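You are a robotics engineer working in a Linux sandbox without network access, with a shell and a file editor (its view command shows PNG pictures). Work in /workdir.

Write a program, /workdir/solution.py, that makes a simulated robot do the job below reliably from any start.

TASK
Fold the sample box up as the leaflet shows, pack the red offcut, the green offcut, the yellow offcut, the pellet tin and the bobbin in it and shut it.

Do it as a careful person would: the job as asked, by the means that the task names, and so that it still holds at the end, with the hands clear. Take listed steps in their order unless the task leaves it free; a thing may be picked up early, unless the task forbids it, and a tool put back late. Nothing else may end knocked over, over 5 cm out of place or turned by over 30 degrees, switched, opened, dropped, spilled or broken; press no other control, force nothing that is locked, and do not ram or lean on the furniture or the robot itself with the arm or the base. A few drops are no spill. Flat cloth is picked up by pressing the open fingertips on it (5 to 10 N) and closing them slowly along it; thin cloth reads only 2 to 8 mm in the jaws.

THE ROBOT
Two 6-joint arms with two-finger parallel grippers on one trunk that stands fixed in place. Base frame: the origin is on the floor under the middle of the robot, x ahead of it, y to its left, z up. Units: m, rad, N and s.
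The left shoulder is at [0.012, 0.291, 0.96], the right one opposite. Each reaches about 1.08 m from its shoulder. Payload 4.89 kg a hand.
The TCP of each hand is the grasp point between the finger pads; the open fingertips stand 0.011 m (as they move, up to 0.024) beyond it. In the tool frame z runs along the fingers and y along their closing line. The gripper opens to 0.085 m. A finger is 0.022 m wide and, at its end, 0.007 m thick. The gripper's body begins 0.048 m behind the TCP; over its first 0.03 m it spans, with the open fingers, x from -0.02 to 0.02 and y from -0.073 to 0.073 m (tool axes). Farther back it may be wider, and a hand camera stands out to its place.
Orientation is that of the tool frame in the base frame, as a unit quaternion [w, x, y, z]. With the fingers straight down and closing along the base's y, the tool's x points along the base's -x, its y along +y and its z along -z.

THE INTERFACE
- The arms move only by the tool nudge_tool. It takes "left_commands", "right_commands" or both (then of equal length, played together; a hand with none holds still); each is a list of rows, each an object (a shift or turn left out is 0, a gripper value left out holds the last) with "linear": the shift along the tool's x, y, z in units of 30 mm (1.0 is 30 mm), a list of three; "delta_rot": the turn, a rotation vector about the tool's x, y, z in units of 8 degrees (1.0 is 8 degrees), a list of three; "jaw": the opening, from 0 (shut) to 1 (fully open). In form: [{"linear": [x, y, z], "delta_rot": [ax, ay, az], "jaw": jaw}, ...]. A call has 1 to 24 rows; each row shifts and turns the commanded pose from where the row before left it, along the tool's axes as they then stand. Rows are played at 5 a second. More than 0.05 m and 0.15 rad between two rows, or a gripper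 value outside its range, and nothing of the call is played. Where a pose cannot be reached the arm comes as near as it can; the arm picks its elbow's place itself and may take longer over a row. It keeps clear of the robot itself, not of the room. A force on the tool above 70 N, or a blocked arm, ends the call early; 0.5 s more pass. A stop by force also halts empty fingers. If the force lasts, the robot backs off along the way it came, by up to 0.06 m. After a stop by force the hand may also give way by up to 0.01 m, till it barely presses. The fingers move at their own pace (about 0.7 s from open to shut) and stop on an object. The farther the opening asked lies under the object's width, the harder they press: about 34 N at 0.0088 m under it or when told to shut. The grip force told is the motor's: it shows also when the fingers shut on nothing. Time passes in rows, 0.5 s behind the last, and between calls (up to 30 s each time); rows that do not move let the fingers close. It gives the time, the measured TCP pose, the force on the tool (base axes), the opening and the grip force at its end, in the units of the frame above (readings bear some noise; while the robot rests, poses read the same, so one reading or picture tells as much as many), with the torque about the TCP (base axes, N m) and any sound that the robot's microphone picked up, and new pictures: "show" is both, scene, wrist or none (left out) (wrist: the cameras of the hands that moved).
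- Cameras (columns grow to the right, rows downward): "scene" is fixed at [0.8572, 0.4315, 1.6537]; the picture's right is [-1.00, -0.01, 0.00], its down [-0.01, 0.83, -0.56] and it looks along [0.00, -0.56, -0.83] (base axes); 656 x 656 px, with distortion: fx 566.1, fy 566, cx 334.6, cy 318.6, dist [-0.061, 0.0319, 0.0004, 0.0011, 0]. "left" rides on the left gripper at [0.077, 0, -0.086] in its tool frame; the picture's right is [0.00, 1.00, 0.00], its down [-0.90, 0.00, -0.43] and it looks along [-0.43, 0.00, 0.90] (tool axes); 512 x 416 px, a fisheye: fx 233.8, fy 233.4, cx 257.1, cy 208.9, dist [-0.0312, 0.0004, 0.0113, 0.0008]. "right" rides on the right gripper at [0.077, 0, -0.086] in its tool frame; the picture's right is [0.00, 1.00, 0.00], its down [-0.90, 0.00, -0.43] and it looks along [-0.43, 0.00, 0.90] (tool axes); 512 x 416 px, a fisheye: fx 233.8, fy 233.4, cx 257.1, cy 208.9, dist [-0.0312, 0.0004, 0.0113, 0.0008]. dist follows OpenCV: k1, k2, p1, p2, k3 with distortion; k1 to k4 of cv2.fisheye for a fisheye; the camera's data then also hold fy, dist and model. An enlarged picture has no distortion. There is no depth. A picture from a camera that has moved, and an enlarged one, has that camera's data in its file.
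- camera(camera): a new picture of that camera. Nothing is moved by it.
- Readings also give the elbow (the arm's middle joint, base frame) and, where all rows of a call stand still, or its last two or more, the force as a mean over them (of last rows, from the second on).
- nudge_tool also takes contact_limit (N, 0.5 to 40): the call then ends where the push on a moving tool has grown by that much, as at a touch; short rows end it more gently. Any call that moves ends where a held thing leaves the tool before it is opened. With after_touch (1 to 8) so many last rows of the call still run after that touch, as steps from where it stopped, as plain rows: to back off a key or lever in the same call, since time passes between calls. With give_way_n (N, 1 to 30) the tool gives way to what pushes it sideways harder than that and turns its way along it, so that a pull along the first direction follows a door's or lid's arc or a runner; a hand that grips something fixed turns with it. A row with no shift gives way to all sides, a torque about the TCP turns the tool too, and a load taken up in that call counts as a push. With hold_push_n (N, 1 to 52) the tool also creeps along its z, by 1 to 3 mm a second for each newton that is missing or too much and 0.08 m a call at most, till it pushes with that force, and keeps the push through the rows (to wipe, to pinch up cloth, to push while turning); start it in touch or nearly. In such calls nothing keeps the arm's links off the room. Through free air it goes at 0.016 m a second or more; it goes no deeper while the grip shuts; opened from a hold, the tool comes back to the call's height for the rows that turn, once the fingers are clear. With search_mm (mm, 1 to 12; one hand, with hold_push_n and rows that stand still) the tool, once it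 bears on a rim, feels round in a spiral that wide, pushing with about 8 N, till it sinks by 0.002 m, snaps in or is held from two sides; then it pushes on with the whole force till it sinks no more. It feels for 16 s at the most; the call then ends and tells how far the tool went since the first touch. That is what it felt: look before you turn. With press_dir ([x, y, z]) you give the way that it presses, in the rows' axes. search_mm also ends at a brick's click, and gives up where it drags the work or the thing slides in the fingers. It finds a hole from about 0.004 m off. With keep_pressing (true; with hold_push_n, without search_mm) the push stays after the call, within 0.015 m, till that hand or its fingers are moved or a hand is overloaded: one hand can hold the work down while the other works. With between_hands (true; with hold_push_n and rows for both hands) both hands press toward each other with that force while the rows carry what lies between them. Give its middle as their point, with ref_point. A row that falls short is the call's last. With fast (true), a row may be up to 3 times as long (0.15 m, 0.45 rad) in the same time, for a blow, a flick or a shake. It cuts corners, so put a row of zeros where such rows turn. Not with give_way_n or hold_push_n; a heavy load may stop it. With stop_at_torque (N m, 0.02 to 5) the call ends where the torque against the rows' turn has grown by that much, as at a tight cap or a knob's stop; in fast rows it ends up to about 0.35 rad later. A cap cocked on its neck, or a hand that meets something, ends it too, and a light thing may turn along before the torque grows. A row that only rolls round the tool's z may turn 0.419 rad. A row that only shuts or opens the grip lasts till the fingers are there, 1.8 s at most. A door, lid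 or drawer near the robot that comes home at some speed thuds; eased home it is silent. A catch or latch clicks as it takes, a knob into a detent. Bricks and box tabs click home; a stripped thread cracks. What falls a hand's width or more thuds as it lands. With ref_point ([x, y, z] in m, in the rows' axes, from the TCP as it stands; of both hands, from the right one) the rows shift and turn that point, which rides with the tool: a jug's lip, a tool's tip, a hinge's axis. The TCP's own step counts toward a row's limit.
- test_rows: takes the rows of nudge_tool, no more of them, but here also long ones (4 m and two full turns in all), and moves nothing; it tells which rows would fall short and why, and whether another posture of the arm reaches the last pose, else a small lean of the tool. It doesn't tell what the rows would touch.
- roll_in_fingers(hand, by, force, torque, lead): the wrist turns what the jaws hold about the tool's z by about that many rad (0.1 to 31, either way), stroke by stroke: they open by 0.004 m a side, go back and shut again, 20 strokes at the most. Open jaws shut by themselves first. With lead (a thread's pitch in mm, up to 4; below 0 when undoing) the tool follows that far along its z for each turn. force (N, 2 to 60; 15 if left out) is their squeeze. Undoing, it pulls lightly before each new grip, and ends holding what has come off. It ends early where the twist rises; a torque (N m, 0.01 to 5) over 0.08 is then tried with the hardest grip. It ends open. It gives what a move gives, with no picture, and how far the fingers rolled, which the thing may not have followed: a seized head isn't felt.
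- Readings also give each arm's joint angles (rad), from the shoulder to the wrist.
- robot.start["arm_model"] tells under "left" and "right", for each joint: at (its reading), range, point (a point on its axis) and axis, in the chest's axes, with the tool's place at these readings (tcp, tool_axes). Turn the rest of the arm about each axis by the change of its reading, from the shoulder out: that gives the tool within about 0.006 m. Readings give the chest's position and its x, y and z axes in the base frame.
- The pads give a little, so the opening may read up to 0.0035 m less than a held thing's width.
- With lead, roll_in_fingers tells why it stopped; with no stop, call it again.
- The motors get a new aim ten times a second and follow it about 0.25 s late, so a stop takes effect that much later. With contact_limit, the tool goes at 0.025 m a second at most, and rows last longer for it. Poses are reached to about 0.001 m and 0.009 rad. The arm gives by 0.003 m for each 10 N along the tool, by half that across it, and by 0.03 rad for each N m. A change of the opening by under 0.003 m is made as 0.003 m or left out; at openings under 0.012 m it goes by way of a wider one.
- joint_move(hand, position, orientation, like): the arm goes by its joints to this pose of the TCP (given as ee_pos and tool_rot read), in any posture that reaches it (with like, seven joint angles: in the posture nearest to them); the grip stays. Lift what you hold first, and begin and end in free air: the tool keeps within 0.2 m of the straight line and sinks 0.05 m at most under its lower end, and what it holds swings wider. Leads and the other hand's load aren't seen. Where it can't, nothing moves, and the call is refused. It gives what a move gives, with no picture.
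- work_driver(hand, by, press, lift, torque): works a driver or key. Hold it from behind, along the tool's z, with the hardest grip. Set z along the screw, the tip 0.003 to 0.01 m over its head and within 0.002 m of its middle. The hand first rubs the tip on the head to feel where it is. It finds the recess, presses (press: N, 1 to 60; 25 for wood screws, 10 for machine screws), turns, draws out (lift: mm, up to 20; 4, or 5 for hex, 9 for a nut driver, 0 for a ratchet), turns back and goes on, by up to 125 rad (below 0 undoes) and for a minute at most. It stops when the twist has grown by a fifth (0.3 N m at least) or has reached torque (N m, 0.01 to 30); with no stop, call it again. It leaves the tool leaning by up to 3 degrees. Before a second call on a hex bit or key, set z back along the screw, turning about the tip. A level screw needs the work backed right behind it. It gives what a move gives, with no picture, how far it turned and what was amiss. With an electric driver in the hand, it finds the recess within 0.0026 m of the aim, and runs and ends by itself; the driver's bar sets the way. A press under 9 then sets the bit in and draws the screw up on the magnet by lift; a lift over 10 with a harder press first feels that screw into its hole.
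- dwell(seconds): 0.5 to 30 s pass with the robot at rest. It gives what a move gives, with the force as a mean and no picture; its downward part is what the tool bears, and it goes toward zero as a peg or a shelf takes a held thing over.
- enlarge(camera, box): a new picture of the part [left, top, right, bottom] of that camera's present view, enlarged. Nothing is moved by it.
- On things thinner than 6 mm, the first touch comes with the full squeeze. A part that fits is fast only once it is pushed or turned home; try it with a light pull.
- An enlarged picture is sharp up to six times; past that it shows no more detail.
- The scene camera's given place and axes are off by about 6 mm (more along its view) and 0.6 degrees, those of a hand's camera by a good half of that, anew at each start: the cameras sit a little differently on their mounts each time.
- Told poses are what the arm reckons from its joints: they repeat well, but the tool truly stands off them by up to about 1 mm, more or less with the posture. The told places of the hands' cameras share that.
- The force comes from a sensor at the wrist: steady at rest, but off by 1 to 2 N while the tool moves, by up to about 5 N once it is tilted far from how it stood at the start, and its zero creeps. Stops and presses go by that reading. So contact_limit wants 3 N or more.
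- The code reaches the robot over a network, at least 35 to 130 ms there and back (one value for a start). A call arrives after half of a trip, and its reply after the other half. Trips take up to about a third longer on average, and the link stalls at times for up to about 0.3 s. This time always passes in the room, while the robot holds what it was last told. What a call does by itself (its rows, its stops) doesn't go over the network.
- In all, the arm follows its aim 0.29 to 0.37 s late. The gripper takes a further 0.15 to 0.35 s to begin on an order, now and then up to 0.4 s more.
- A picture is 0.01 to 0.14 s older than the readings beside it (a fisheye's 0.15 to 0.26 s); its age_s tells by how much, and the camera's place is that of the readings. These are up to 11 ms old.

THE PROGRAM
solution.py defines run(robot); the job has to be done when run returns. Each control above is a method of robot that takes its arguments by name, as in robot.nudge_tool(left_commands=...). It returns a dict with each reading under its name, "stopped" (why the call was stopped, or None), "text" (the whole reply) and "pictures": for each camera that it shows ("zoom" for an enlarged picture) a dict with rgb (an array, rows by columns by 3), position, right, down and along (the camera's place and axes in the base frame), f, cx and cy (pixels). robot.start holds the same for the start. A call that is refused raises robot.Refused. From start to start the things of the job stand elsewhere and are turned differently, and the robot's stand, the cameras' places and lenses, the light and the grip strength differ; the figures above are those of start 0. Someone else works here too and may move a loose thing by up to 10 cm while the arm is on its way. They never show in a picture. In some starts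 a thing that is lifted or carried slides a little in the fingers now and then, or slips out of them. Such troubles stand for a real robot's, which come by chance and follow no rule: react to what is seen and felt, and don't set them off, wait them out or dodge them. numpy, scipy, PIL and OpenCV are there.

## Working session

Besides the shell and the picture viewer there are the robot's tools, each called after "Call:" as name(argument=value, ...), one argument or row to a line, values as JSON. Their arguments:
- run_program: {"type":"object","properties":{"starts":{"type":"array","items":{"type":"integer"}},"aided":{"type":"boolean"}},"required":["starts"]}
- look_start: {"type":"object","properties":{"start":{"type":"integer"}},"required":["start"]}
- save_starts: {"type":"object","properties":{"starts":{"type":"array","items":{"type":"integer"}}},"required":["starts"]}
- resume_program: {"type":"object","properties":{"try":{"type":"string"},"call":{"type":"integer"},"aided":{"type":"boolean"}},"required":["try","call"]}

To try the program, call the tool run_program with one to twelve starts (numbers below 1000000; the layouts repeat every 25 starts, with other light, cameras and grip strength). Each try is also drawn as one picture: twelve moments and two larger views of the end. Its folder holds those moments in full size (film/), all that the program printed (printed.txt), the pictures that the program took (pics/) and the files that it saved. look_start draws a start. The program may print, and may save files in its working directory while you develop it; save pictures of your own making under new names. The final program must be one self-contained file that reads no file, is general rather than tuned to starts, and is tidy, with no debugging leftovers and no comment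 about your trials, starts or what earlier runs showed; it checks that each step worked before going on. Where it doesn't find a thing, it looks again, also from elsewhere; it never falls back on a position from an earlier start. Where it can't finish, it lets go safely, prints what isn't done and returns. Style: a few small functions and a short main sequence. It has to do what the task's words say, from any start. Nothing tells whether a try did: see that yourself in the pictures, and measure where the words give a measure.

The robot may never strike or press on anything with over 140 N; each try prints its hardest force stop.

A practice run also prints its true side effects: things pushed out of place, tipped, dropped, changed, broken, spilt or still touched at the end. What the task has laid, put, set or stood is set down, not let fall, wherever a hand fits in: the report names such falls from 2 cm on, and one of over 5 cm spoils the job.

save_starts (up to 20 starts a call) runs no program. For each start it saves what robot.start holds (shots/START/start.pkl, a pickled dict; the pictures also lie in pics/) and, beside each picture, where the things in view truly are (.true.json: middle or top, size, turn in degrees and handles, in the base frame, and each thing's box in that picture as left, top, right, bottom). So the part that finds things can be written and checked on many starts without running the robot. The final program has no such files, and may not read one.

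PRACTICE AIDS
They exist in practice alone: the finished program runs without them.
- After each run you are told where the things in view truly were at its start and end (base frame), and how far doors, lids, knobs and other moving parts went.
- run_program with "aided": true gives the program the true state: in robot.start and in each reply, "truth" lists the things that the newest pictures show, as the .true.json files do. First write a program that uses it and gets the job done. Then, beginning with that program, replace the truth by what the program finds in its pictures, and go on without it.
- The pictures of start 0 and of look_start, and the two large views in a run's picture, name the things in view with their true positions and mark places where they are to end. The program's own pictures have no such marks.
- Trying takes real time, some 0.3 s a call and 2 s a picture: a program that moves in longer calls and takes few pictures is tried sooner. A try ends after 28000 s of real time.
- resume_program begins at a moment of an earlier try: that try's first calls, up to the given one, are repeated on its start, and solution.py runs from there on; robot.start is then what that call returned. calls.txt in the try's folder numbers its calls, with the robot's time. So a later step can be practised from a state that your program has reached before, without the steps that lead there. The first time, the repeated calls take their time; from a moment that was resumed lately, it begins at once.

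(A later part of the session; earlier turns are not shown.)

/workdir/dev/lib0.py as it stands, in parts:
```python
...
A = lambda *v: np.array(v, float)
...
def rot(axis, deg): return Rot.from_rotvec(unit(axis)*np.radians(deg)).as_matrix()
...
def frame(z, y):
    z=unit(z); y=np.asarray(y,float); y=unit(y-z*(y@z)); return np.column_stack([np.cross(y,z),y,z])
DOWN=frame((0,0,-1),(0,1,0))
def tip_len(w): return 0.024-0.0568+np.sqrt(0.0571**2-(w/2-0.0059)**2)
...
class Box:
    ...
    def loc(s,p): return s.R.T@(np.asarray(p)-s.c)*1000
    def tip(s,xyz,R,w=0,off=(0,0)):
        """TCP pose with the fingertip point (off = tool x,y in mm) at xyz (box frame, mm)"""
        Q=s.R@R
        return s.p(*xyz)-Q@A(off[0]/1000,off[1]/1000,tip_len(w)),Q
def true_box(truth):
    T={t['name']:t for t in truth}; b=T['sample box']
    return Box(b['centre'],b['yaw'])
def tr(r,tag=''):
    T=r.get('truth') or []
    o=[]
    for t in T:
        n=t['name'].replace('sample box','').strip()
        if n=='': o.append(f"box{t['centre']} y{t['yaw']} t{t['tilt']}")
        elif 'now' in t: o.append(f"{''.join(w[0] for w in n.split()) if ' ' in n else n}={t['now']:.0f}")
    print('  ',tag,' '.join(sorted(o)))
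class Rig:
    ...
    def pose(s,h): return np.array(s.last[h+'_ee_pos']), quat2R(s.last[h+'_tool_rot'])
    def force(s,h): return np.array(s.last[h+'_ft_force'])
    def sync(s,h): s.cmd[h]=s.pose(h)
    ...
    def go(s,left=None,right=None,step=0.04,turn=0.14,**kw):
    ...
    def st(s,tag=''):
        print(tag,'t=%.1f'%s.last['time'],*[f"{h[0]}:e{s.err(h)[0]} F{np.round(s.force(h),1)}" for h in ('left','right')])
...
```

Call:
run_program(
  starts=[1],
  aided=true,
)

```text
start 1: the program ran to its end; ended at 26 s after 18 calls; force stops 0; side effects: lot box is still touched; picture: runs/007_start1/film.png
truly, at the start (base frame, m): sample box middle [0.829, -0.008, 0.741], turned -3.0 degrees; red offcut middle [0.706, -0.338, 0.752], turned -75.0 degrees; sample box inside top [0.829, -0.006, 0.743], turned -3.0 degrees; green offcut middle [0.985, -0.192, 0.752], turned -164.0 degrees; yellow offcut middle [1.027, -0.373, 0.752], turned 110.0 degrees; pellet tin middle [0.928, -0.323, 0.755], turned 16.0 degrees; bobbin middle [0.738, 0.343, 0.755], turned 169.0 degrees; sample box left front ear middle [0.707, -0.108, 0.741], turned to -0.0 degrees (shut 90.0, open 0.0); sample box left back ear middle [0.72, 0.104, 0.741], turned to 0.0 degrees (shut 90.0, open 0.0); sample box left lid wing middle [0.736, 0.208, 0.741], turned to 0.0 degrees (shut 90.0, open 0.0); sample box inner wall middle [0.82, -0.169, 0.741], turned to 0.0 degrees (shut 90.0, open 0.0); sample box wall top middle [0.821, -0.142, 0.741], turned to -0.0 degrees (shut 90.0, open 0.0); sample box front wall middle [0.823, -0.114, 0.741], turned to -0.0 degrees (shut 90.0, open 0.0); sample box left side middle [0.713, -0.001, 0.741], turned to 0.0 degrees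 (shut 90.0, open 0.0); sample box lid middle [0.841, 0.199, 0.741], turned to 0.0 degrees (shut 90.0, open 0.0); sample box back wall middle [0.835, 0.098, 0.741], turned to -0.0 degrees (shut 90.0, open 0.0)
truly, at the end (base frame, m): sample box middle [0.83, -0.008, 0.741], turned -3.0 degrees; red offcut middle [0.706, -0.338, 0.752], turned -75.0 degrees; sample box inside top [0.83, -0.006, 0.743], turned -3.0 degrees; green offcut middle [0.985, -0.192, 0.752], turned -164.0 degrees; yellow offcut middle [1.027, -0.373, 0.752], turned 110.0 degrees; pellet tin middle [0.928, -0.323, 0.755], turned 16.0 degrees; bobbin middle [0.738, 0.343, 0.755], turned 169.0 degrees; sample box back wall middle [0.836, 0.098, 0.742], turned to 0.2 degrees (shut 90.0, open 0.0); sample box left side middle [0.714, -0.002, 0.742], turned to 0.1 degrees (shut 90.0, open 0.0); sample box left front ear middle [0.709, -0.109, 0.742], turned to -0.0 degrees (shut 90.0, open 0.0); sample box left back ear middle [0.72, 0.104, 0.742], turned to 0.1 degrees (shut 90.0, open 0.0); sample box right back ear middle [0.952, 0.091, 0.742], turned to 0.1 degrees (shut 90.0, open 0.0); sample box right side middle [0.946, -0.014, 0.742], turned to 0.1 degrees (shut 90.0, open 0.0); sample box lid middle [0.842, 0.199, 0.742], turned to -0.2 degrees (shut 90.0, open 0.0); sample box front wall middle [0.824, -0.114, 0.742], turned to 0.1 degrees (shut 90.0, open 0.0); sample box left lid wing middle [0.736, 0.208, 0.742], turned to -0.0 degrees (shut 90.0, open 0.0)
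truly, parts that move: sample box left front ear turns from 90 (shut) to 0 (open) degrees: -0 at the start, -0 to -0 on the way, -0 at the end; sample box left back ear turns from 90 (shut) to 0 (open) degrees: 0 at the start, 0 to 0.1 on the way, 0.1 at the end; sample box left lid wing turns from 90 (shut) to 0 (open) degrees: 0 at the start, 0 to 0 on the way, -0 at the end; sample box inner wall turns from 90 (shut) to 0 (open) degrees: 0 at the start, 0 to 0 on the way, 0 at the end; sample box wall top turns from 90 (shut) to 0 (open) degrees: -0 at the start, -0 to -0 on the way, -0 at the end; sample box front wall turns from 90 (shut) to 0 (open) degrees: -0 at the start, -0 to 0.1 on the way, 0.1 at the end; sample box left side turns from 90 (shut) to 0 (open) degrees: 0 at the start, 0 to 0.1 on the way, 0.1 at the end; sample box lid turns from 90 (shut) to 0 (open) degrees: 0 at the start, -0.2 to 0 on the way, -0.2 at the end
hold t=4.5 l:e[ 0.2  0.5 -1.3] F[-6.1  0.8 21.5] r:e[-0.9 -0.1  0.6] F[-0.4  0.2  0.3]
STOP stopped in row 5 (right hand): the force on the tool changed by as muc
[-161.   -19.6   -0.7]
STOP stopped in row 7 (right hand): the force on the tool changed by as muc
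edge t=9.2 l:e[ 1.   0.4 -1.4] F[-3.4  1.2 25.1] r:e[0. 0. 0.] F[-0.6  0.4 -0.2]
[-151.6  -20.     0.4]
a5 t=10.3 l:e[ 1.   0.4 -1.4] F[-3.9  0.1 25.7] r:e[0.3 0.2 0.8] F[-0.8 -0.1  0.2]
a10 t=11.4 l:e[ 1.   0.4 -1.4] F[-3.6  1.1 25.3] r:e[ 0.1 -0.1  0.2] F[ 0.5  0.  -0.1]
   10 box[0.83, -0.008, 0.741] y-3.0 t0 bw=0 fw=0 lbe=0 lfe=-0 lid=-0 llw=0 ls=0 rbe=0 rs=0
a20 t=13.8 l:e[ 1.1  0.4 -1.4] F[-3.1  0.3 24.9] r:e[ 0.5 -0.1 -0.4] F[-0.5 -0.3 -0.3]
a30 t=15.1 l:e[ 1.1  0.4 -1.4] F[-3.1  0.8 25.3] r:e[ 0.7  0.1 -0.6] F[ 0.1  0.  -0.3]
   30 box[0.83, -0.008, 0.741] y-3.0 t0 bw=0 fw=0 lbe=0 lfe=-0 lid=-0 llw=0 ls=0 rbe=0 rs=0
a45 t=17.0 l:e[ 1.1  0.3 -1.4] F[-3.2  0.7 25.1] r:e[ 0.2 -0.1  0.2] F[-0.7  0.5 -0.5]
a60 t=18.7 l:e[ 1.1  0.3 -1.4] F[-2.9  1.  25.1] r:e[-0.1 -0.2 -0. ] F[-0.5  0.3 -0.4]
   60 box[0.83, -0.008, 0.741] y-3.0 t0 bw=0 fw=0 lbe=0 lfe=-0 lid=-0 llw=0 ls=0 rbe=0 rs=0
   off box[0.83, -0.008, 0.741] y-3.0 t0 bw=0 fw=0 lbe=0 lfe=-0 lid=-0 llw=0 ls=0 rbe=0 rs=0
   5s box[0.83, -0.008, 0.741] y-3.0 t0 bw=0 fw=0 lbe=0 lfe=-0 lid=-0 llw=-0 ls=0 rbe=0 rs=0
41.294114112854004
```

```bash
cd /workdir; head -8 runs/007*/calls.txt; cat > dev/e1.py <<'EOF'
def run(robot):
    t0=time.time()
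    g=Rig(robot); B=Box((0.83,-0.008),-3); RR=DOWN
    tipR=lambda: np.round(B.loc(g.pose('right')[0]+g.pose('right')[1]@A(0,0,0.024)),1)
    pd=(g.cmd['right'][1].T@B.R@A(1,0,0)).tolist()
    g.go(right=[g.cmd['right']]*4,hold_push_n=7,press_dir=pd); g.st('push'); print(tipR(), g.last['text'][-200:])
    x0,_,z=tipR()
    cam=lambda tag: tr(g.r.enlarge(camera='right',box=[180,130,330,290]),tag)
    for a in (5,10,20,30,45,60):
        g.go(right=[B.tip((x0+49.7*(1-np.cos(np.radians(a))),-20,z+49.7*np.sin(np.radians(a))),RR)],step=0.002,**(dict(hold_push_n=7,press_dir=pd) if a<25 else {})); g.st(f'a{a}'); print(tipR())
        if a in (10,30,60): cam(a)
    g.go(right=[B.tip((-170,-20,45),RR)],step=0.01); cam('off')
    robot.dwell(seconds=5); cam('5s')
    print(time.time()-t0)
EOF
cat dev/lib0.py dev/e1.py > solution.py
```

```text
1 3.1 s nudge_tool
2 4.5 s nudge_tool
3 6.2 s nudge_tool
4 7.2 s nudge_tool
5 9.2 s nudge_tool
6 10.3 s nudge_tool
7 11.4 s nudge_tool
8 11.5 s enlarge
```

Call:
resume_program(
  try="007_start1",
  call=5,
  aided=true,
)

```text
start 1: the program ran to its end; ended at 30 s after 14 calls; force stops 0; side effects: lot box is still touched; picture: runs/008_start1/film.png
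truly, at the start (base frame, m): sample box middle [0.829, -0.008, 0.741], turned -3.0 degrees; red offcut middle [0.706, -0.338, 0.752], turned -75.0 degrees; sample box inside top [0.829, -0.006, 0.743], turned -3.0 degrees; green offcut middle [0.985, -0.192, 0.752], turned -164.0 degrees; yellow offcut middle [1.027, -0.373, 0.752], turned 110.0 degrees; pellet tin middle [0.928, -0.323, 0.755], turned 16.0 degrees; bobbin middle [0.738, 0.343, 0.755], turned 169.0 degrees; sample box left front ear middle [0.707, -0.108, 0.741], turned to -0.0 degrees (shut 90.0, open 0.0); sample box left back ear middle [0.72, 0.104, 0.741], turned to 0.0 degrees (shut 90.0, open 0.0); sample box left lid wing middle [0.736, 0.208, 0.741], turned to 0.0 degrees (shut 90.0, open 0.0); sample box inner wall middle [0.82, -0.169, 0.741], turned to 0.0 degrees (shut 90.0, open 0.0); sample box wall top middle [0.821, -0.142, 0.741], turned to -0.0 degrees (shut 90.0, open 0.0); sample box front wall middle [0.823, -0.114, 0.741], turned to -0.0 degrees (shut 90.0, open 0.0); sample box left side middle [0.713, -0.001, 0.741], turned to 0.0 degrees (shut 90.0, open 0.0); sample box lid middle [0.841, 0.199, 0.741], turned to 0.0 degrees (shut 90.0, open 0.0); sample box back wall middle [0.835, 0.098, 0.741], turned to -0.0 degrees (shut 90.0, open 0.0)
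truly, at the end (base frame, m): sample box middle [0.831, -0.008, 0.741], turned -3.0 degrees; red offcut middle [0.706, -0.338, 0.752], turned -75.0 degrees; sample box inside top [0.832, -0.006, 0.743], turned -3.0 degrees; green offcut middle [0.985, -0.192, 0.752], turned -164.0 degrees; yellow offcut middle [1.027, -0.373, 0.752], turned 110.0 degrees; pellet tin middle [0.928, -0.323, 0.755], turned 16.0 degrees; bobbin middle [0.738, 0.343, 0.755], turned 169.0 degrees; sample box back wall middle [0.837, 0.098, 0.741], turned to 0.2 degrees (shut 90.0, open 0.0); sample box left side middle [0.715, -0.002, 0.742], turned to 1.3 degrees (shut 90.0, open 0.0); sample box left front ear middle [0.71, -0.109, 0.742], turned to -0.0 degrees (shut 90.0, open 0.0); sample box left back ear middle [0.721, 0.103, 0.742], turned to 0.1 degrees (shut 90.0, open 0.0); sample box right back ear middle [0.953, 0.092, 0.742], turned to 0.1 degrees (shut 90.0, open 0.0); sample box right side middle [0.947, -0.014, 0.742], turned to 0.1 degrees (shut 90.0, open 0.0); sample box lid middle [0.842, 0.199, 0.742], turned to -0.2 degrees (shut 90.0, open 0.0); sample box front wall middle [0.826, -0.114, 0.742], turned to 0.2 degrees (shut 90.0, open 0.0); sample box left lid wing middle [0.736, 0.208, 0.742], turned to -0.0 degrees (shut 90.0, open 0.0)
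truly, parts that move: sample box left front ear turns from 90 (shut) to 0 (open) degrees: -0 at the start, -0 to -0 on the way, -0 at the end; sample box left back ear turns from 90 (shut) to 0 (open) degrees: 0 at the start, 0 to 0.1 on the way, 0.1 at the end; sample box left lid wing turns from 90 (shut) to 0 (open) degrees: 0 at the start, 0 to 0 on the way, -0 at the end; sample box inner wall turns from 90 (shut) to 0 (open) degrees: 0 at the start, 0 to 0 on the way, 0 at the end; sample box wall top turns from 90 (shut) to 0 (open) degrees: -0 at the start, -0 to -0 on the way, -0 at the end; sample box front wall turns from 90 (shut) to 0 (open) degrees: -0 at the start, -0 to 0.2 on the way, 0.2 at the end; sample box left side turns from 90 (shut) to 0 (open) degrees: 0 at the start, 0 to 1.4 on the way, 1.3 at the end; sample box lid turns from 90 (shut) to 0 (open) degrees: 0 at the start, -0.2 to 0 on the way, -0.2 at the end
push t=10.7 l:e[0.4 0.1 0.2] F[-1.   0.6 24.1] r:e[1.7 0.5 0.2] F[-6.3  0.9  0. ]
[-150.8  -19.7    0.7]  [0.3491, -0.294, 1.245]
right joints allow a turn about the tool's z of: [2.618, -3.491]
chest position: [-0.0007, 0.0001, 0.96]
chest axes: [[1.0, 0.0, 0.0008], [0.0, 1.0, 0.0], [-0.0008, 0.0, 1.0]]
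a5 t=12.0 l:e[0.6 0.1 0.2] F[-0.3  0.7 24.5] r:e[ 3.3 -0.1  0.9] F[-0.3 -0.2  0. ]
[-147.3  -20.1    5.9]
a10 t=13.4 l:e[0.7 0.1 0.2] F[-0.5  0.3 24.8] r:e[ 8.7 -0.3  0.4] F[-0.2 -0.6  0.1]
[-141.3  -20.     9.7]
   10 box[0.831, -0.008, 0.741] y-3.0 t0 bw=0 fw=0 lbe=0 lfe=-0 lid=-0 llw=0 ls=1 rbe=0 rs=0
a20 t=15.2 l:e[0.7 0.1 0.2] F[-0.6  0.4 24.7] r:e[18.2 -0.8  0.7] F[0.  0.  0.2]
[-129.5  -19.9   18.4]
a30 t=17.0 l:e[0.7 0.1 0.2] F[-0.1  0.5 24.3] r:e[17.6 -0.4  0.3] F[-0.2  0.8 -0.3]
[-126.5  -19.6   25.8]
   30 box[0.831, -0.008, 0.741] y-3.0 t0 bw=0 fw=0 lbe=0 lfe=-0 lid=-0 ls=1 rbe=0 rs=0 wt=-0
a45 t=19.2 l:e[0.7 0.1 0.2] F[-0.4  0.6 24.6] r:e[17.3 -1.1  1.1] F[-0.3  0.3  0.1]
[-118.9  -20.3   36.9]
a60 t=21.4 l:e[0.7 0.1 0.2] F[-0.7  0.3 24.6] r:e[17.5 -0.6  0.8] F[-0.5  0.1 -0.2]
[-108.4  -19.8   44.5]
   60 box[0.831, -0.008, 0.741] y-3.0 t0 bw=0 fw=0 lbe=0 lfe=-0 lid=-0 ls=1 rbe=0 rs=0 wt=-0
   off box[0.831, -0.008, 0.741] y-3.0 t0 bw=0 fw=0 lbe=0 lfe=-0 lid=-0 llw=-0 ls=1 rbe=0 rs=0
   5s box[0.831, -0.008, 0.741] y-3.0 t0 bw=0 fw=0 lbe=0 lfe=-0 lid=-0 llw=-0 ls=1 rbe=0 rs=0
35.60504484176636
```

```bash
cd /workdir; cat > dev/e1.py <<'EOF'
def run(robot):
    t0=time.time()
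    g=Rig(robot); B=Box((0.8295,-0.008),-3)
    # tool y along -X.. camera on the -Y side
    RR=rot((0,1,0),-8)@frame((0,0,-1),(-1,0,0))
    print(RR)
    w=0.085; off=(0,42.5)
    tp=lambda xyz: B.tip(xyz,RR,w,off)
    tipR=lambda: np.round(B.loc(g.pose('right')[0]+g.pose('right')[1]@A(0,0.0425,tip_len(w))),1)
    g.go(right=[B.tip((-160,-20,60),DOWN),(*tp((-150,-30,60)),1),tp((-150,-30,6))])
    g.go(right=[tp((-150,-30,-5))],contact_limit=3,step=0.002); print(tipR())
    z=tipR()[2]+0.6
    g.go(right=[tp((-150,-30,z)),tp((-142,-30,z))],step=0.004); g.st('near'); print(tipR())
    for x in (-140.5,-139,-137.5):
        g.go(right=[tp((x,-30,z))]); g.st('in'); print(tipR())
        if g.force('right')[0]<-6: break
    x0=x
    cam=lambda tag: tr(g.r.enlarge(camera='right',box=[100,100,410,300]),tag)
    for a in (3,6,10,20,30,45):
        g.go(right=[tp((x0+49.7*(1-np.cos(np.radians(a))),-30,z+49.7*np.sin(np.radians(a))))],step=0.003); g.st(f'a{a}')
        if a in (10,30,45): cam(a)
    print(time.time()-t0)
EOF
cat dev/lib0.py dev/e1.py > solution.py
```

```text
(no output)
```

Call:
resume_program(
  try="007_start1",
  call=2,
  aided=true,
)

```text
start 1: the program ran to its end; ended at 23 s after 15 calls; force stops 0; side effects: lot box is still touched; picture: runs/009_start1/film.png
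truly, at the start (base frame, m): sample box middle [0.829, -0.008, 0.741], turned -3.0 degrees; red offcut middle [0.706, -0.338, 0.752], turned -75.0 degrees; sample box inside top [0.829, -0.006, 0.743], turned -3.0 degrees; green offcut middle [0.985, -0.192, 0.752], turned -164.0 degrees; yellow offcut middle [1.027, -0.373, 0.752], turned 110.0 degrees; pellet tin middle [0.928, -0.323, 0.755], turned 16.0 degrees; bobbin middle [0.738, 0.343, 0.755], turned 169.0 degrees; sample box left front ear middle [0.707, -0.108, 0.741], turned to -0.0 degrees (shut 90.0, open 0.0); sample box left back ear middle [0.72, 0.104, 0.741], turned to 0.0 degrees (shut 90.0, open 0.0); sample box left lid wing middle [0.736, 0.208, 0.741], turned to 0.0 degrees (shut 90.0, open 0.0); sample box inner wall middle [0.82, -0.169, 0.741], turned to 0.0 degrees (shut 90.0, open 0.0); sample box wall top middle [0.821, -0.142, 0.741], turned to -0.0 degrees (shut 90.0, open 0.0); sample box front wall middle [0.823, -0.114, 0.741], turned to -0.0 degrees (shut 90.0, open 0.0); sample box left side middle [0.713, -0.001, 0.741], turned to 0.0 degrees (shut 90.0, open 0.0); sample box lid middle [0.841, 0.199, 0.741], turned to 0.0 degrees (shut 90.0, open 0.0); sample box back wall middle [0.835, 0.098, 0.741], turned to -0.0 degrees (shut 90.0, open 0.0)
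truly, at the end (base frame, m): sample box middle [0.831, -0.008, 0.741], turned -3.0 degrees; red offcut middle [0.706, -0.338, 0.752], turned -75.0 degrees; sample box inside top [0.831, -0.006, 0.743], turned -3.0 degrees; green offcut middle [0.985, -0.192, 0.752], turned -164.0 degrees; yellow offcut middle [1.027, -0.373, 0.752], turned 110.0 degrees; pellet tin middle [0.928, -0.323, 0.755], turned 16.0 degrees; bobbin middle [0.738, 0.343, 0.755], turned 169.0 degrees; sample box back wall middle [0.837, 0.098, 0.741], turned to 0.2 degrees (shut 90.0, open 0.0); sample box left side middle [0.715, -0.002, 0.741], turned to 0.1 degrees (shut 90.0, open 0.0); sample box left front ear middle [0.71, -0.109, 0.742], turned to -0.0 degrees (shut 90.0, open 0.0); sample box front wall middle [0.826, -0.114, 0.742], turned to -0.0 degrees (shut 90.0, open 0.0); sample box left back ear middle [0.721, 0.104, 0.741], turned to 0.1 degrees (shut 90.0, open 0.0); sample box right back ear middle [0.953, 0.091, 0.742], turned to 0.1 degrees (shut 90.0, open 0.0); sample box right side middle [0.947, -0.014, 0.742], turned to 0.1 degrees (shut 90.0, open 0.0); sample box wall top middle [0.824, -0.142, 0.742], turned to -0.0 degrees (shut 90.0, open 0.0); sample box lid middle [0.842, 0.199, 0.742], turned to -0.2 degrees (shut 90.0, open 0.0)
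truly, parts that move: sample box left front ear turns from 90 (shut) to 0 (open) degrees: -0 at the start, -0 to -0 on the way, -0 at the end; sample box left back ear turns from 90 (shut) to 0 (open) degrees: 0 at the start, 0 to 0.1 on the way, 0.1 at the end; sample box left lid wing turns from 90 (shut) to 0 (open) degrees: 0 at the start, 0 to 0 on the way, 0 at the end; sample box inner wall turns from 90 (shut) to 0 (open) degrees: 0 at the start, 0 to 0 on the way, 0 at the end; sample box wall top turns from 90 (shut) to 0 (open) degrees: -0 at the start, -0 to -0 on the way, -0 at the end; sample box front wall turns from 90 (shut) to 0 (open) degrees: -0 at the start, -0 to -0 on the way, -0 at the end; sample box left side turns from 90 (shut) to 0 (open) degrees: 0 at the start, 0 to 8.4 on the way, 0.1 at the end; sample box lid turns from 90 (shut) to 0 (open) degrees: 0 at the start, -0.2 to 0 on the way, -0.2 at the end
[[ 0.     -0.9903  0.1392]
 [-1.      0.      0.    ]
 [ 0.     -0.1392 -0.9903]]
STOP stopped in row 6 (right hand): the force on the tool changed by as muc
[-149.9  -29.5   -0.2]
near t=12.6 l:e[0.1 0.  0. ] F[-4.1  0.9 25.2] r:e[-0.3 -0.2 -0.5] F[-0.2 -0.6  1.3]
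[-142.2  -30.3   -0.3]
in t=13.5 l:e[0.1 0.  0. ] F[-3.4  0.7 25.4] r:e[-0.2 -0.1 -0.6] F[-1.2  0.9  1.7]
[-140.7  -30.2   -0.4]
in t=14.5 l:e[0.2 0.  0. ] F[-2.7  0.3 25.2] r:e[-1.2 -0.2 -0.8] F[-5.2  0.2  1.3]
[-140.2  -30.4   -0.3]
in t=15.4 l:e[ 0.7  0.1 -0.1] F[-1.4  0.4 24.8] r:e[-1.7 -0.5 -0.8] F[-8.  -2.6  1.6]
[-139.2  -30.9   -0.3]
a3 t=16.4 l:e[ 1.1  0.2 -0.1] F[-0.4  0.5 24.1] r:e[-1.2 -0.6 -1.8] F[-6.8 -2.2 -0.6]
a6 t=17.3 l:e[ 1.2  0.2 -0.1] F[-0.4  0.  24.6] r:e[-1.  -0.9 -1.8] F[-4.9 -1.  -1.1]
a10 t=18.4 l:e[1.5 0.1 0. ] F[ 0.3  0.8 24.6] r:e[-1.  -0.7 -2.4] F[-6.1 -1.3 -2.1]
   10 box[0.831, -0.008, 0.741] y-3.0 t0 bw=0 fw=-0 lbe=0 lfe=-0 lid=-0 ls=8 rbe=0 rs=0 wt=-0
a20 t=19.9 l:e[1.6 0.1 0. ] F[-1.4  0.7 24.9] r:e[ 0.3  0.1 -0.4] F[ 0.2  0.3 -0.3]
a30 t=21.2 l:e[1.6 0.1 0. ] F[-1.1  0.8 25. ] r:e[ 0.8 -0.3 -0.5] F[ 0.3  0.4 -0.4]
   30 box[0.831, -0.008, 0.741] y-3.0 t0 bw=0 fw=-0 lbe=0 lfe=-0 lid=-0 ls=0 rbe=0 rs=0 wt=-0
a45 t=23.1 l:e[1.6 0.1 0. ] F[-1.3  0.5 25.2] r:e[ 0.5  0.  -0.7] F[-0.1  0.2  0.3]
   45 box[0.831, -0.008, 0.741] y-3.0 t0 bw=0 fw=-0 lbe=0 lfe=-0 lid=-0 ls=0 rbe=0 rs=0 wt=-0
41.253159284591675
```

```bash
cd /workdir; cat > dev/e1.py <<'EOF'
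def run(robot):
    t0=time.time()
    g=Rig(robot); B=true_box(robot.start['truth'])
    RL=rot((1,0,0),-30)@frame((0,0,-1),(1,0,0))
    dn=lambda h:(g.cmd[h][1].T@A(0,0,-1)).tolist()
    g.go(left=[(*B.tip((0,60,80),RL,0.06),0.7),B.tip((0,60,10),RL,0.06)], right=[(*B.tip((-280,-40,150),DOWN),0)])
    g.go(left=[g.cmd['left']]*3,hold_push_n=8,press_dir=dn('left')); g.st('hold'); g.sync('left')
    p,R=g.cmd['left']
    g.go(left=[(p+B.R@A(-0.09,0,0),R)],step=0.01,hold_push_n=8,press_dir=dn('left')); g.st('drag'); g.sync('left')
    g.go(left=[g.cmd['left']]*3,hold_push_n=25,keep_pressing=True,press_dir=dn('left')); g.st('hold')
    r=g.r.camera(camera='right'); tr(r); B=true_box(r['truth'])
    RR=rot((0,1,0),-50)@frame((0,0,-1),(0,1,0))@rot((0,0,1),0)
    g.go(right=[B.tip((-190,-30,30),RR),B.tip((-170,-30,-15),RR)])
    r=g.r.camera(camera='right'); tr(r)
    print(time.time()-t0)
EOF
cat dev/lib0.py dev/e1.py > solution.py
```

```text
(no output)
```

Call:
run_program(
  starts=[1],
  aided=true,
)

```text
start 1: the program ran to its end; ended at 13 s after 7 calls; force stops 0; side effects: lot box is still touched; picture: runs/010_start1/film.png
truly, at the start (base frame, m): sample box middle [0.829, -0.008, 0.741], turned -3.0 degrees; red offcut middle [0.706, -0.338, 0.752], turned -75.0 degrees; sample box inside top [0.829, -0.006, 0.743], turned -3.0 degrees; green offcut middle [0.985, -0.192, 0.752], turned -164.0 degrees; yellow offcut middle [1.027, -0.373, 0.752], turned 110.0 degrees; pellet tin middle [0.928, -0.323, 0.755], turned 16.0 degrees; bobbin middle [0.738, 0.343, 0.755], turned 169.0 degrees; sample box left front ear middle [0.707, -0.108, 0.741], turned to -0.0 degrees (shut 90.0, open 0.0); sample box left back ear middle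 [0.72, 0.104, 0.741], turned to 0.0 degrees (shut 90.0, open 0.0); sample box left lid wing middle [0.736, 0.208, 0.741], turned to 0.0 degrees (shut 90.0, open 0.0); sample box inner wall middle [0.82, -0.169, 0.741], turned to 0.0 degrees (shut 90.0, open 0.0); sample box wall top middle [0.821, -0.142, 0.741], turned to -0.0 degrees (shut 90.0, open 0.0); sample box front wall middle [0.823, -0.114, 0.741], turned to -0.0 degrees (shut 90.0, open 0.0); sample box left side middle [0.713, -0.001, 0.741], turned to 0.0 degrees (shut 90.0, open 0.0); sample box lid middle [0.841, 0.199, 0.741], turned to 0.0 degrees (shut 90.0, open 0.0); sample box back wall middle [0.835, 0.098, 0.741], turned to -0.0 degrees (shut 90.0, open 0.0)
truly, at the end (base frame, m): sample box middle [0.781, -0.005, 0.741], turned -2.0 degrees; red offcut middle [0.706, -0.338, 0.752], turned -75.0 degrees; sample box inside top [0.781, -0.004, 0.743], turned -2.0 degrees; green offcut middle [0.985, -0.192, 0.752], turned -164.0 degrees; yellow offcut middle [1.027, -0.373, 0.752], turned 110.0 degrees; pellet tin middle [0.928, -0.323, 0.755], turned 16.0 degrees; bobbin middle [0.737, 0.344, 0.755], turned 168.0 degrees; sample box back wall middle [0.785, 0.101, 0.741], turned to 0.1 degrees (shut 90.0, open 0.0); sample box left side middle [0.665, -0.001, 0.741], turned to 0.1 degrees (shut 90.0, open 0.0); sample box left back ear middle [0.669, 0.105, 0.741], turned to 0.1 degrees (shut 90.0, open 0.0); sample box left front ear middle [0.66, -0.108, 0.742], turned to -0.0 degrees (shut 90.0, open 0.0); sample box lid middle [0.789, 0.202, 0.742], turned to -0.1 degrees (shut 90.0, open 0.0); sample box left lid wing middle [0.684, 0.209, 0.742], turned to 0.0 degrees (shut 90.0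, open 0.0); sample box right back ear middle [0.901, 0.095, 0.742], turned to 0.1 degrees (shut 90.0, open 0.0); sample box right side middle [0.897, -0.01, 0.742], turned to 0.1 degrees (shut 90.0, open 0.0); sample box front wall middle [0.776, -0.112, 0.742], turned to 0.0 degrees (shut 90.0, open 0.0)
truly, parts that move: sample box left front ear turns from 90 (shut) to 0 (open) degrees: -0 at the start, -0 to -0 on the way, -0 at the end; sample box left back ear turns from 90 (shut) to 0 (open) degrees: 0 at the start, 0 to 0.1 on the way, 0.1 at the end; sample box left lid wing turns from 90 (shut) to 0 (open) degrees: 0 at the start, 0 to 0 on the way, 0 at the end; sample box inner wall turns from 90 (shut) to 0 (open) degrees: 0 at the start, 0 to 0 on the way, 0 at the end; sample box wall top turns from 90 (shut) to 0 (open) degrees: -0 at the start, -0 to -0 on the way, -0 at the end; sample box front wall turns from 90 (shut) to 0 (open) degrees: -0 at the start, -0 to -0 on the way, 0 at the end; sample box left side turns from 90 (shut) to 0 (open) degrees: 0 at the start, 0 to 0.1 on the way, 0.1 at the end; sample box lid turns from 90 (shut) to 0 (open) degrees: 0 at the start, -0.1 to 0 on the way, -0.1 at the end
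hold t=5.2 l:e[ 0.1 -0.2 -1. ] F[-0.8  0.   8.2] r:e[-0.7 -0.   0. ] F[-0.4  0.4  0.1]
drag t=7.7 l:e[ 1.2  0.4 -0.4] F[ 2.7 -0.3  6.9] r:e[-0.6 -0.  -0.1] F[-0.1  0.6  0.2]
hold t=9.7 l:e[ 0.2 -0.4 -1. ] F[-0.8  0.9 25.2] r:e[-1.  -0.   0.2] F[0.1 0.6 0. ]
    box[0.781, -0.005, 0.741] y-2.0 t0 bw=0 fw=0 lbe=0 lfe=-0 lid=-0 llw=0 ls=0 rbe=0 rs=0
    box[0.781, -0.005, 0.741] y-2.0 t0 bw=0 fw=0 lbe=0 lfe=-0 lid=-0 llw=0 ls=0 rbe=0 rs=0
21.675684452056885
```

```bash
cd /workdir; cat runs/010*/calls.txt; python3 - <<'EOF'
import cv2,glob,numpy as np
im=cv2.imread(glob.glob('/workdir/runs/010*/film/11*')[0])[:,120:520]
a=cv2.imread(sorted(glob.glob('/workdir/runs/010*/pics/*right.png'))[-1])[:400]
cv2.imwrite('/workdir/pics/sheet.png',np.hstack([im,a]))
EOF
```

```text
1 3.7 s nudge_tool
2 5.2 s nudge_tool
3 7.7 s nudge_tool
4 9.7 s nudge_tool
5 9.8 s camera
6 12.4 s nudge_tool
7 12.5 s camera
```

View /workdir/pics/sheet.png

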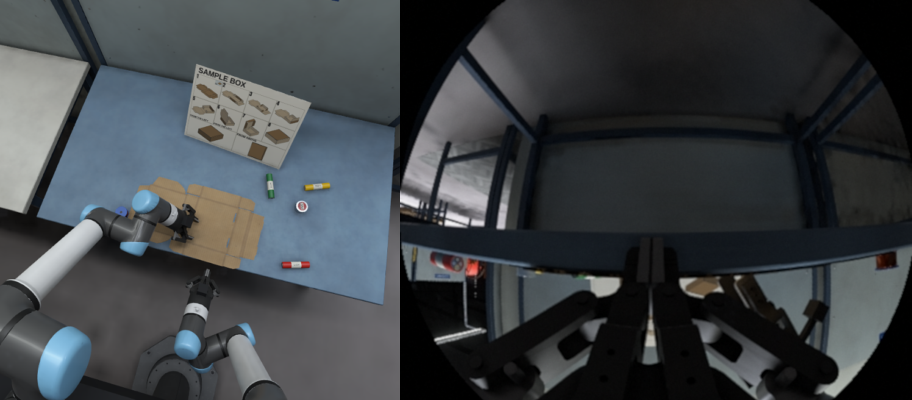

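```bash
cd /workdir; cat > dev/e1.py <<'EOF'
def run(robot):
    t0=time.time()
    g=Rig(robot); B=Box((0.781,-0.005),-2)
    dn=lambda h:(g.cmd[h][1].T@A(0,0,-1)).tolist()
    g.go(right=[B.tip((-200,-60,80),DOWN)])
    # friction on the held card: pad attitudes
    for name,R,w,off in (('vert closed',DOWN,0,(0,0)),('tilt y',rot((0,1,0),-25)@DOWN,0,(0,0)),('tilt x closed',rot((1,0,0),25)@DOWN,0,(0,0)),('vert open',DOWN,0.05,(0,0))):
        g.go(right=[(*B.tip((-40,-130,25),R,w),w/0.085),B.tip((-40,-130,8),R,w)]); f0=g.force('right')
        g.go(right=[g.cmd['right']]*3,hold_push_n=10,press_dir=dn('right')); g.sync('right'); f1=g.force('right')
        p,Q=g.cmd['right']
        g.go(right=[(p+B.R@A(0.02,0,0),Q)],step=0.004,hold_push_n=10,press_dir=dn('right')); f2=g.force('right'); g.sync('right')
        g.go(right=[(p+B.R@A(0.0,0,0),Q)],step=0.004,hold_push_n=10,press_dir=dn('right')); f3=g.force('right'); g.sync('right')
        print(name,f0,f1,f2,f3,g.force('left'))
        g.go(right=[(p+A(0,0,0.02),Q)])
    tr(g.r.camera(camera='right'))
    print(time.time()-t0)
EOF
cat dev/lib0.py dev/e1.py > solution.py
```

```text
(no output)
```

Call:
resume_program(
  try="010_start1",
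  call=4,
  aided=true,
)

```text
start 1: the program ran to its end; ended at 43 s after 22 calls; force stops 0; side effects: lot box is still touched; picture: runs/011_start1/film.png
truly, at the start (base frame, m): sample box middle [0.829, -0.008, 0.741], turned -3.0 degrees; red offcut middle [0.706, -0.338, 0.752], turned -75.0 degrees; sample box inside top [0.829, -0.006, 0.743], turned -3.0 degrees; green offcut middle [0.985, -0.192, 0.752], turned -164.0 degrees; yellow offcut middle [1.027, -0.373, 0.752], turned 110.0 degrees; pellet tin middle [0.928, -0.323, 0.755], turned 16.0 degrees; bobbin middle [0.738, 0.343, 0.755], turned 169.0 degrees; sample box left front ear middle [0.707, -0.108, 0.741], turned to -0.0 degrees (shut 90.0, open 0.0); sample box left back ear middle [0.72, 0.104, 0.741], turned to 0.0 degrees (shut 90.0, open 0.0); sample box left lid wing middle [0.736, 0.208, 0.741], turned to 0.0 degrees (shut 90.0, open 0.0); sample box inner wall middle [0.82, -0.169, 0.741], turned to 0.0 degrees (shut 90.0, open 0.0); sample box wall top middle [0.821, -0.142, 0.741], turned to -0.0 degrees (shut 90.0, open 0.0); sample box front wall middle [0.823, -0.114, 0.741], turned to -0.0 degrees (shut 90.0, open 0.0); sample box left side middle [0.713, -0.001, 0.741], turned to 0.0 degrees (shut 90.0, open 0.0); sample box lid middle [0.841, 0.199, 0.741], turned to 0.0 degrees (shut 90.0, open 0.0); sample box back wall middle [0.835, 0.098, 0.741], turned to -0.0 degrees (shut 90.0, open 0.0)
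truly, at the end (base frame, m): sample box middle [0.781, -0.005, 0.741], turned -2.0 degrees; red offcut middle [0.706, -0.338, 0.752], turned -75.0 degrees; sample box inside top [0.781, -0.004, 0.743], turned -2.0 degrees; green offcut middle [0.985, -0.192, 0.752], turned -164.0 degrees; yellow offcut middle [1.027, -0.373, 0.752], turned 110.0 degrees; pellet tin middle [0.928, -0.323, 0.755], turned 16.0 degrees; bobbin middle [0.737, 0.344, 0.755], turned 168.0 degrees; sample box back wall middle [0.785, 0.101, 0.741], turned to 0.1 degrees (shut 90.0, open 0.0); sample box wall top middle [0.776, -0.139, 0.742], turned to 0.1 degrees (shut 90.0, open 0.0); sample box front wall middle [0.777, -0.111, 0.742], turned to -0.0 degrees (shut 90.0, open 0.0); sample box inner wall middle [0.775, -0.167, 0.742], turned to -0.1 degrees (shut 90.0, open 0.0); sample box left front ear middle [0.661, -0.108, 0.742], turned to -0.0 degrees (shut 90.0, open 0.0); sample box left back ear middle [0.669, 0.105, 0.742], turned to 0.1 degrees (shut 90.0, open 0.0); sample box left side middle [0.665, -0.001, 0.742], turned to 0.1 degrees (shut 90.0, open 0.0); sample box lid middle [0.789, 0.202, 0.742], turned to -0.1 degrees (shut 90.0, open 0.0); sample box left lid wing middle [0.683, 0.209, 0.742], turned to 0.0 degrees (shut 90.0, open 0.0)
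truly, parts that move: sample box left front ear turns from 90 (shut) to 0 (open) degrees: -0 at the start, -0 to -0 on the way, -0 at the end; sample box left back ear turns from 90 (shut) to 0 (open) degrees: 0 at the start, 0 to 0.1 on the way, 0.1 at the end; sample box left lid wing turns from 90 (shut) to 0 (open) degrees: 0 at the start, 0 to 0 on the way, 0 at the end; sample box inner wall turns from 90 (shut) to 0 (open) degrees: 0 at the start, -0.1 to 0 on the way, -0.1 at the end; sample box wall top turns from 90 (shut) to 0 (open) degrees: -0 at the start, -0 to 0.5 on the way, 0.1 at the end; sample box front wall turns from 90 (shut) to 0 (open) degrees: -0 at the start, -0.1 to -0 on the way, -0 at the end; sample box left side turns from 90 (shut) to 0 (open) degrees: 0 at the start, 0 to 0.1 on the way, 0.1 at the end; sample box lid turns from 90 (shut) to 0 (open) degrees: 0 at the start, -0.1 to 0 on the way, -0.1 at the end
vert closed [-0.6  0.4  0.1] [-2.8 -1.2 10.9] [-4.8  0.5  9.2] [5.  0.3 9.4] [-0.6  1.1 24.9]
tilt y [ 0.8 -0.2  6.9] [-0.1 -1.5 10.3] [-3.3  0.5  8.3] [6.  0.2 9.1] [-0.6  0.7 24.8]
tilt x closed [1.2 0.5 3.7] [-0.3  1.1 10. ] [-3.   1.3  7.8] [4.5 0.9 8.7] [ 0.   0.8 24.7]
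vert open [-0.2  0.6  0.5] [-5.   1.6 11.8] [-5.6  0.1  9. ] [ 5.4 -0.4  8.8] [-0.1  0.8 24.5]
    box[0.781, -0.005, 0.741] y-2.0 t0 bw=0 fw=-0 iw=-0 lbe=0 lfe=-0 lid=-0 llw=0 ls=0 wt=0
61.17144513130188
```

```bash
cd /workdir; cat > dev/e1.py <<'EOF'
def run(robot):
    t0=time.time()
    g=Rig(robot); B=Box((0.8295,-0.008),-3)
    dn=lambda h:(g.cmd[h][1].T@A(0,0,-1)).tolist()
    g.go(left=[g.cmd['left']]*3,hold_push_n=40,keep_pressing=True,press_dir=dn('left')); g.st('hold')
    RR=rot((0,1,0),-5)@frame((0,0,-1),(-1,0,0))
    w=0.085
    tp=lambda xyz: B.tip(xyz,RR,w,(0,42.5))
    tipR=lambda: np.round(B.loc(g.pose('right')[0]+g.pose('right')[1]@A(0,0.0425,tip_len(w))),1)
    g.go(right=[B.tip((-160,-20,60),DOWN),(*tp((-150,-30,60)),1),tp((-150,-30,6))])
    z=-0.7
    g.go(right=[tp((-146,-30,z)),tp((-142,-30,z))],step=0.004); g.st('near'); print(tipR())
    for x in (-137,-135,-133):
        g.go(right=[tp((x,-30,z))]); g.st('in'); print(tipR())
        if g.force('right')[0]<-14: break
    r=-91.3-x
    cam=lambda tag: tr(g.r.enlarge(camera='right',box=[100,100,410,300]),tag)
    arc=lambda a: tp((-91.3-r*np.cos(np.radians(a)),-30,z+r*np.sin(np.radians(a))))
    for aa in ((5,10,15),(20,25,30),(35,40,45)):
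        g.go(right=[arc(a) for a in aa],step=0.01); g.st(f'a{aa[-1]}'); print(tipR())
    cam(45)
    print(time.time()-t0)
EOF
cat dev/lib0.py dev/e1.py > solution.py
```

```text
(no output)
```

Call:
resume_program(
  try="007_start1",
  call=2,
  aided=true,
)

```text
start 1: the program ran to its end; ended at 19 s after 10 calls; force stops 0; side effects: lot box is still touched; lot box left side is still touched; picture: runs/012_start1/film.png
truly, at the start (base frame, m): sample box middle [0.829, -0.008, 0.741], turned -3.0 degrees; red offcut middle [0.706, -0.338, 0.752], turned -75.0 degrees; sample box inside top [0.829, -0.006, 0.743], turned -3.0 degrees; green offcut middle [0.985, -0.192, 0.752], turned -164.0 degrees; yellow offcut middle [1.027, -0.373, 0.752], turned 110.0 degrees; pellet tin middle [0.928, -0.323, 0.755], turned 16.0 degrees; bobbin middle [0.738, 0.343, 0.755], turned 169.0 degrees; sample box left front ear middle [0.707, -0.108, 0.741], turned to -0.0 degrees (shut 90.0, open 0.0); sample box left back ear middle [0.72, 0.104, 0.741], turned to 0.0 degrees (shut 90.0, open 0.0); sample box left lid wing middle [0.736, 0.208, 0.741], turned to 0.0 degrees (shut 90.0, open 0.0); sample box inner wall middle [0.82, -0.169, 0.741], turned to 0.0 degrees (shut 90.0, open 0.0); sample box wall top middle [0.821, -0.142, 0.741], turned to -0.0 degrees (shut 90.0, open 0.0); sample box front wall middle [0.823, -0.114, 0.741], turned to -0.0 degrees (shut 90.0, open 0.0); sample box left side middle [0.713, -0.001, 0.741], turned to 0.0 degrees (shut 90.0, open 0.0); sample box lid middle [0.841, 0.199, 0.741], turned to 0.0 degrees (shut 90.0, open 0.0); sample box back wall middle [0.835, 0.098, 0.741], turned to -0.0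 degrees (shut 90.0, open 0.0)
truly, at the end (base frame, m): sample box middle [0.834, -0.008, 0.741], turned -3.0 degrees; red offcut middle [0.706, -0.338, 0.752], turned -75.0 degrees; sample box inside top [0.834, -0.006, 0.743], turned -3.0 degrees; green offcut middle [0.985, -0.192, 0.752], turned -164.0 degrees; yellow offcut middle [1.027, -0.373, 0.752], turned 110.0 degrees; pellet tin middle [0.928, -0.323, 0.755], turned 16.0 degrees; bobbin middle [0.738, 0.343, 0.755], turned 169.0 degrees; sample box back wall middle [0.839, 0.098, 0.742], turned to 0.3 degrees (shut 90.0, open 0.0); sample box left side middle [0.723, -0.002, 0.757], turned to 38.4 degrees (shut 90.0, open 0.0); sample box left front ear middle [0.718, -0.11, 0.757], turned to -0.0 degrees (shut 90.0, open 0.0); sample box left back ear middle [0.728, 0.103, 0.757], turned to 0.2 degrees (shut 90.0, open 0.0); sample box front wall middle [0.829, -0.114, 0.742], turned to 0.1 degrees (shut 90.0, open 0.0); sample box right back ear middle [0.955, 0.093, 0.741], turned to 0.1 degrees (shut 90.0, open 0.0); sample box right side middle [0.95, -0.013, 0.742], turned to 0.1 degrees (shut 90.0, open 0.0); sample box wall top middle [0.828, -0.142, 0.742], turned to -0.0 degrees (shut 90.0, open 0.0); sample box lid middle [0.844, 0.199, 0.742], turned to -0.3 degrees (shut 90.0, open 0.0)
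truly, parts that move: sample box left front ear turns from 90 (shut) to 0 (open) degrees: -0 at the start, -0 to -0 on the way, -0 at the end; sample box left back ear turns from 90 (shut) to 0 (open) degrees: 0 at the start, 0 to 0.2 on the way, 0.2 at the end; sample box left lid wing turns from 90 (shut) to 0 (open) degrees: 0 at the start, 0 to 0 on the way, 0 at the end; sample box inner wall turns from 90 (shut) to 0 (open) degrees: 0 at the start, 0 to 0 on the way, 0 at the end; sample box wall top turns from 90 (shut) to 0 (open) degrees: -0 at the start, -0 to -0 on the way, -0 at the end; sample box front wall turns from 90 (shut) to 0 (open) degrees: -0 at the start, -0 to 0.1 on the way, 0.1 at the end; sample box left side turns from 90 (shut) to 0 (open) degrees: 0 at the start, 0 to 38.4 on the way, 38.4 at the end; sample box lid turns from 90 (shut) to 0 (open) degrees: 0 at the start, -0.3 to 0 on the way, -0.3 at the end
hold t=5.8 l:e[ 0.1  0.1 -0.2] F[-11.8   1.7  39.3] r:e[-0.4  0.   0.4] F[-0.5  0.4  0.6]
near t=12.1 l:e[ 0.3  0.1 -0.2] F[-8.4  1.2 41.2] r:e[0.4 0.2 0.3] F[-0.7  0.8  1.1]
[-141.6  -29.6   -0.4]
in t=13.1 l:e[ 0.5  0.2 -0.1] F[-6.3  1.  40.6] r:e[-2.7 -0.1 -0.2] F[-9.3 -0.8  2.2]
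[-139.9  -30.3   -0.5]
in t=14.0 l:e[ 1.5  0.3 -0.2] F[-4.3  1.6 39.3] r:e[-3.4  0.1 -0.7] F[-12.1  -3.1   3.9]
[-138.6  -30.3   -0.8]
in t=14.9 l:e[ 2.4  0.5 -0.2] F[-1.5  1.4 39.3] r:e[-4.1 -0.3 -0.5] F[-13.6  -3.7   2.8]
[-137.3  -30.7   -0.6]
a15 t=16.3 l:e[ 3.2  0.5 -0.1] F[ 0.1  1.6 38.8] r:e[-3.9 -0.5 -2.7] F[-11.5  -2.2  -1.2]
[-135.5  -30.8    7.7]
a30 t=17.6 l:e[ 3.5  0.6 -0.1] F[ 1.5  1.5 38.7] r:e[-3.8 -0.4 -2.1] F[-12.1  -3.3   0.2]
[-131.3  -30.9   18.4]
a45 t=19.0 l:e[ 3.7  0.6 -0.1] F[ 2.4  1.2 38.2] r:e[-3.6 -0.4 -0.3] F[-12.   -3.2   4.1]
[-124.6  -30.9   29.1]
   45 box[0.834, -0.008, 0.741] y-3.0 t0 bw=0 fw=0 lbe=0 lfe=-0 lid=-0 ls=38 rbe=0 rs=0 wt=-0
30.581660985946655
```

```bash
cd /workdir; cat > dev/e1.py <<'EOF'
def run(robot):
    t0=time.time()
    g=Rig(robot); B=Box((0.8315,-0.008),-3)
    RR=rot((0,1,0),-5)@frame((0,0,-1),(-1,0,0))
    w=0.085
    tp=lambda xyz: B.tip(xyz,RR,w,(0,42.5))
    cam=lambda tag: tr(g.r.enlarge(camera='right',box=[100,100,410,300]),tag)
    z=-0.7; r=43
    arc=lambda a: tp((-91.3-r*np.cos(np.radians(a)),-30,z+r*np.sin(np.radians(a))))
    g.go(right=[arc(a) for a in (50,55,60)],step=0.01); g.st('a60'); cam(60)
    g.go(right=[tp((-150,-30,38))],step=0.01); cam('free')
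    g.go(right=[tp((-150,-30,25))],step=0.01)
    for x,zz in ((-93,30),(-80,36),(-68,33)):
        g.go(right=[tp((-130,-30,zz)),tp((x,-30,zz))],step=0.01); g.st('push'); cam(x)
        g.go(right=[tp((-130,-30,zz))],step=0.02); g.st('free'); cam('free')
    robot.dwell(seconds=10); cam('10s')
    print(time.time()-t0)
EOF
cat dev/lib0.py dev/e1.py > solution.py
```

```text
(no output)
```

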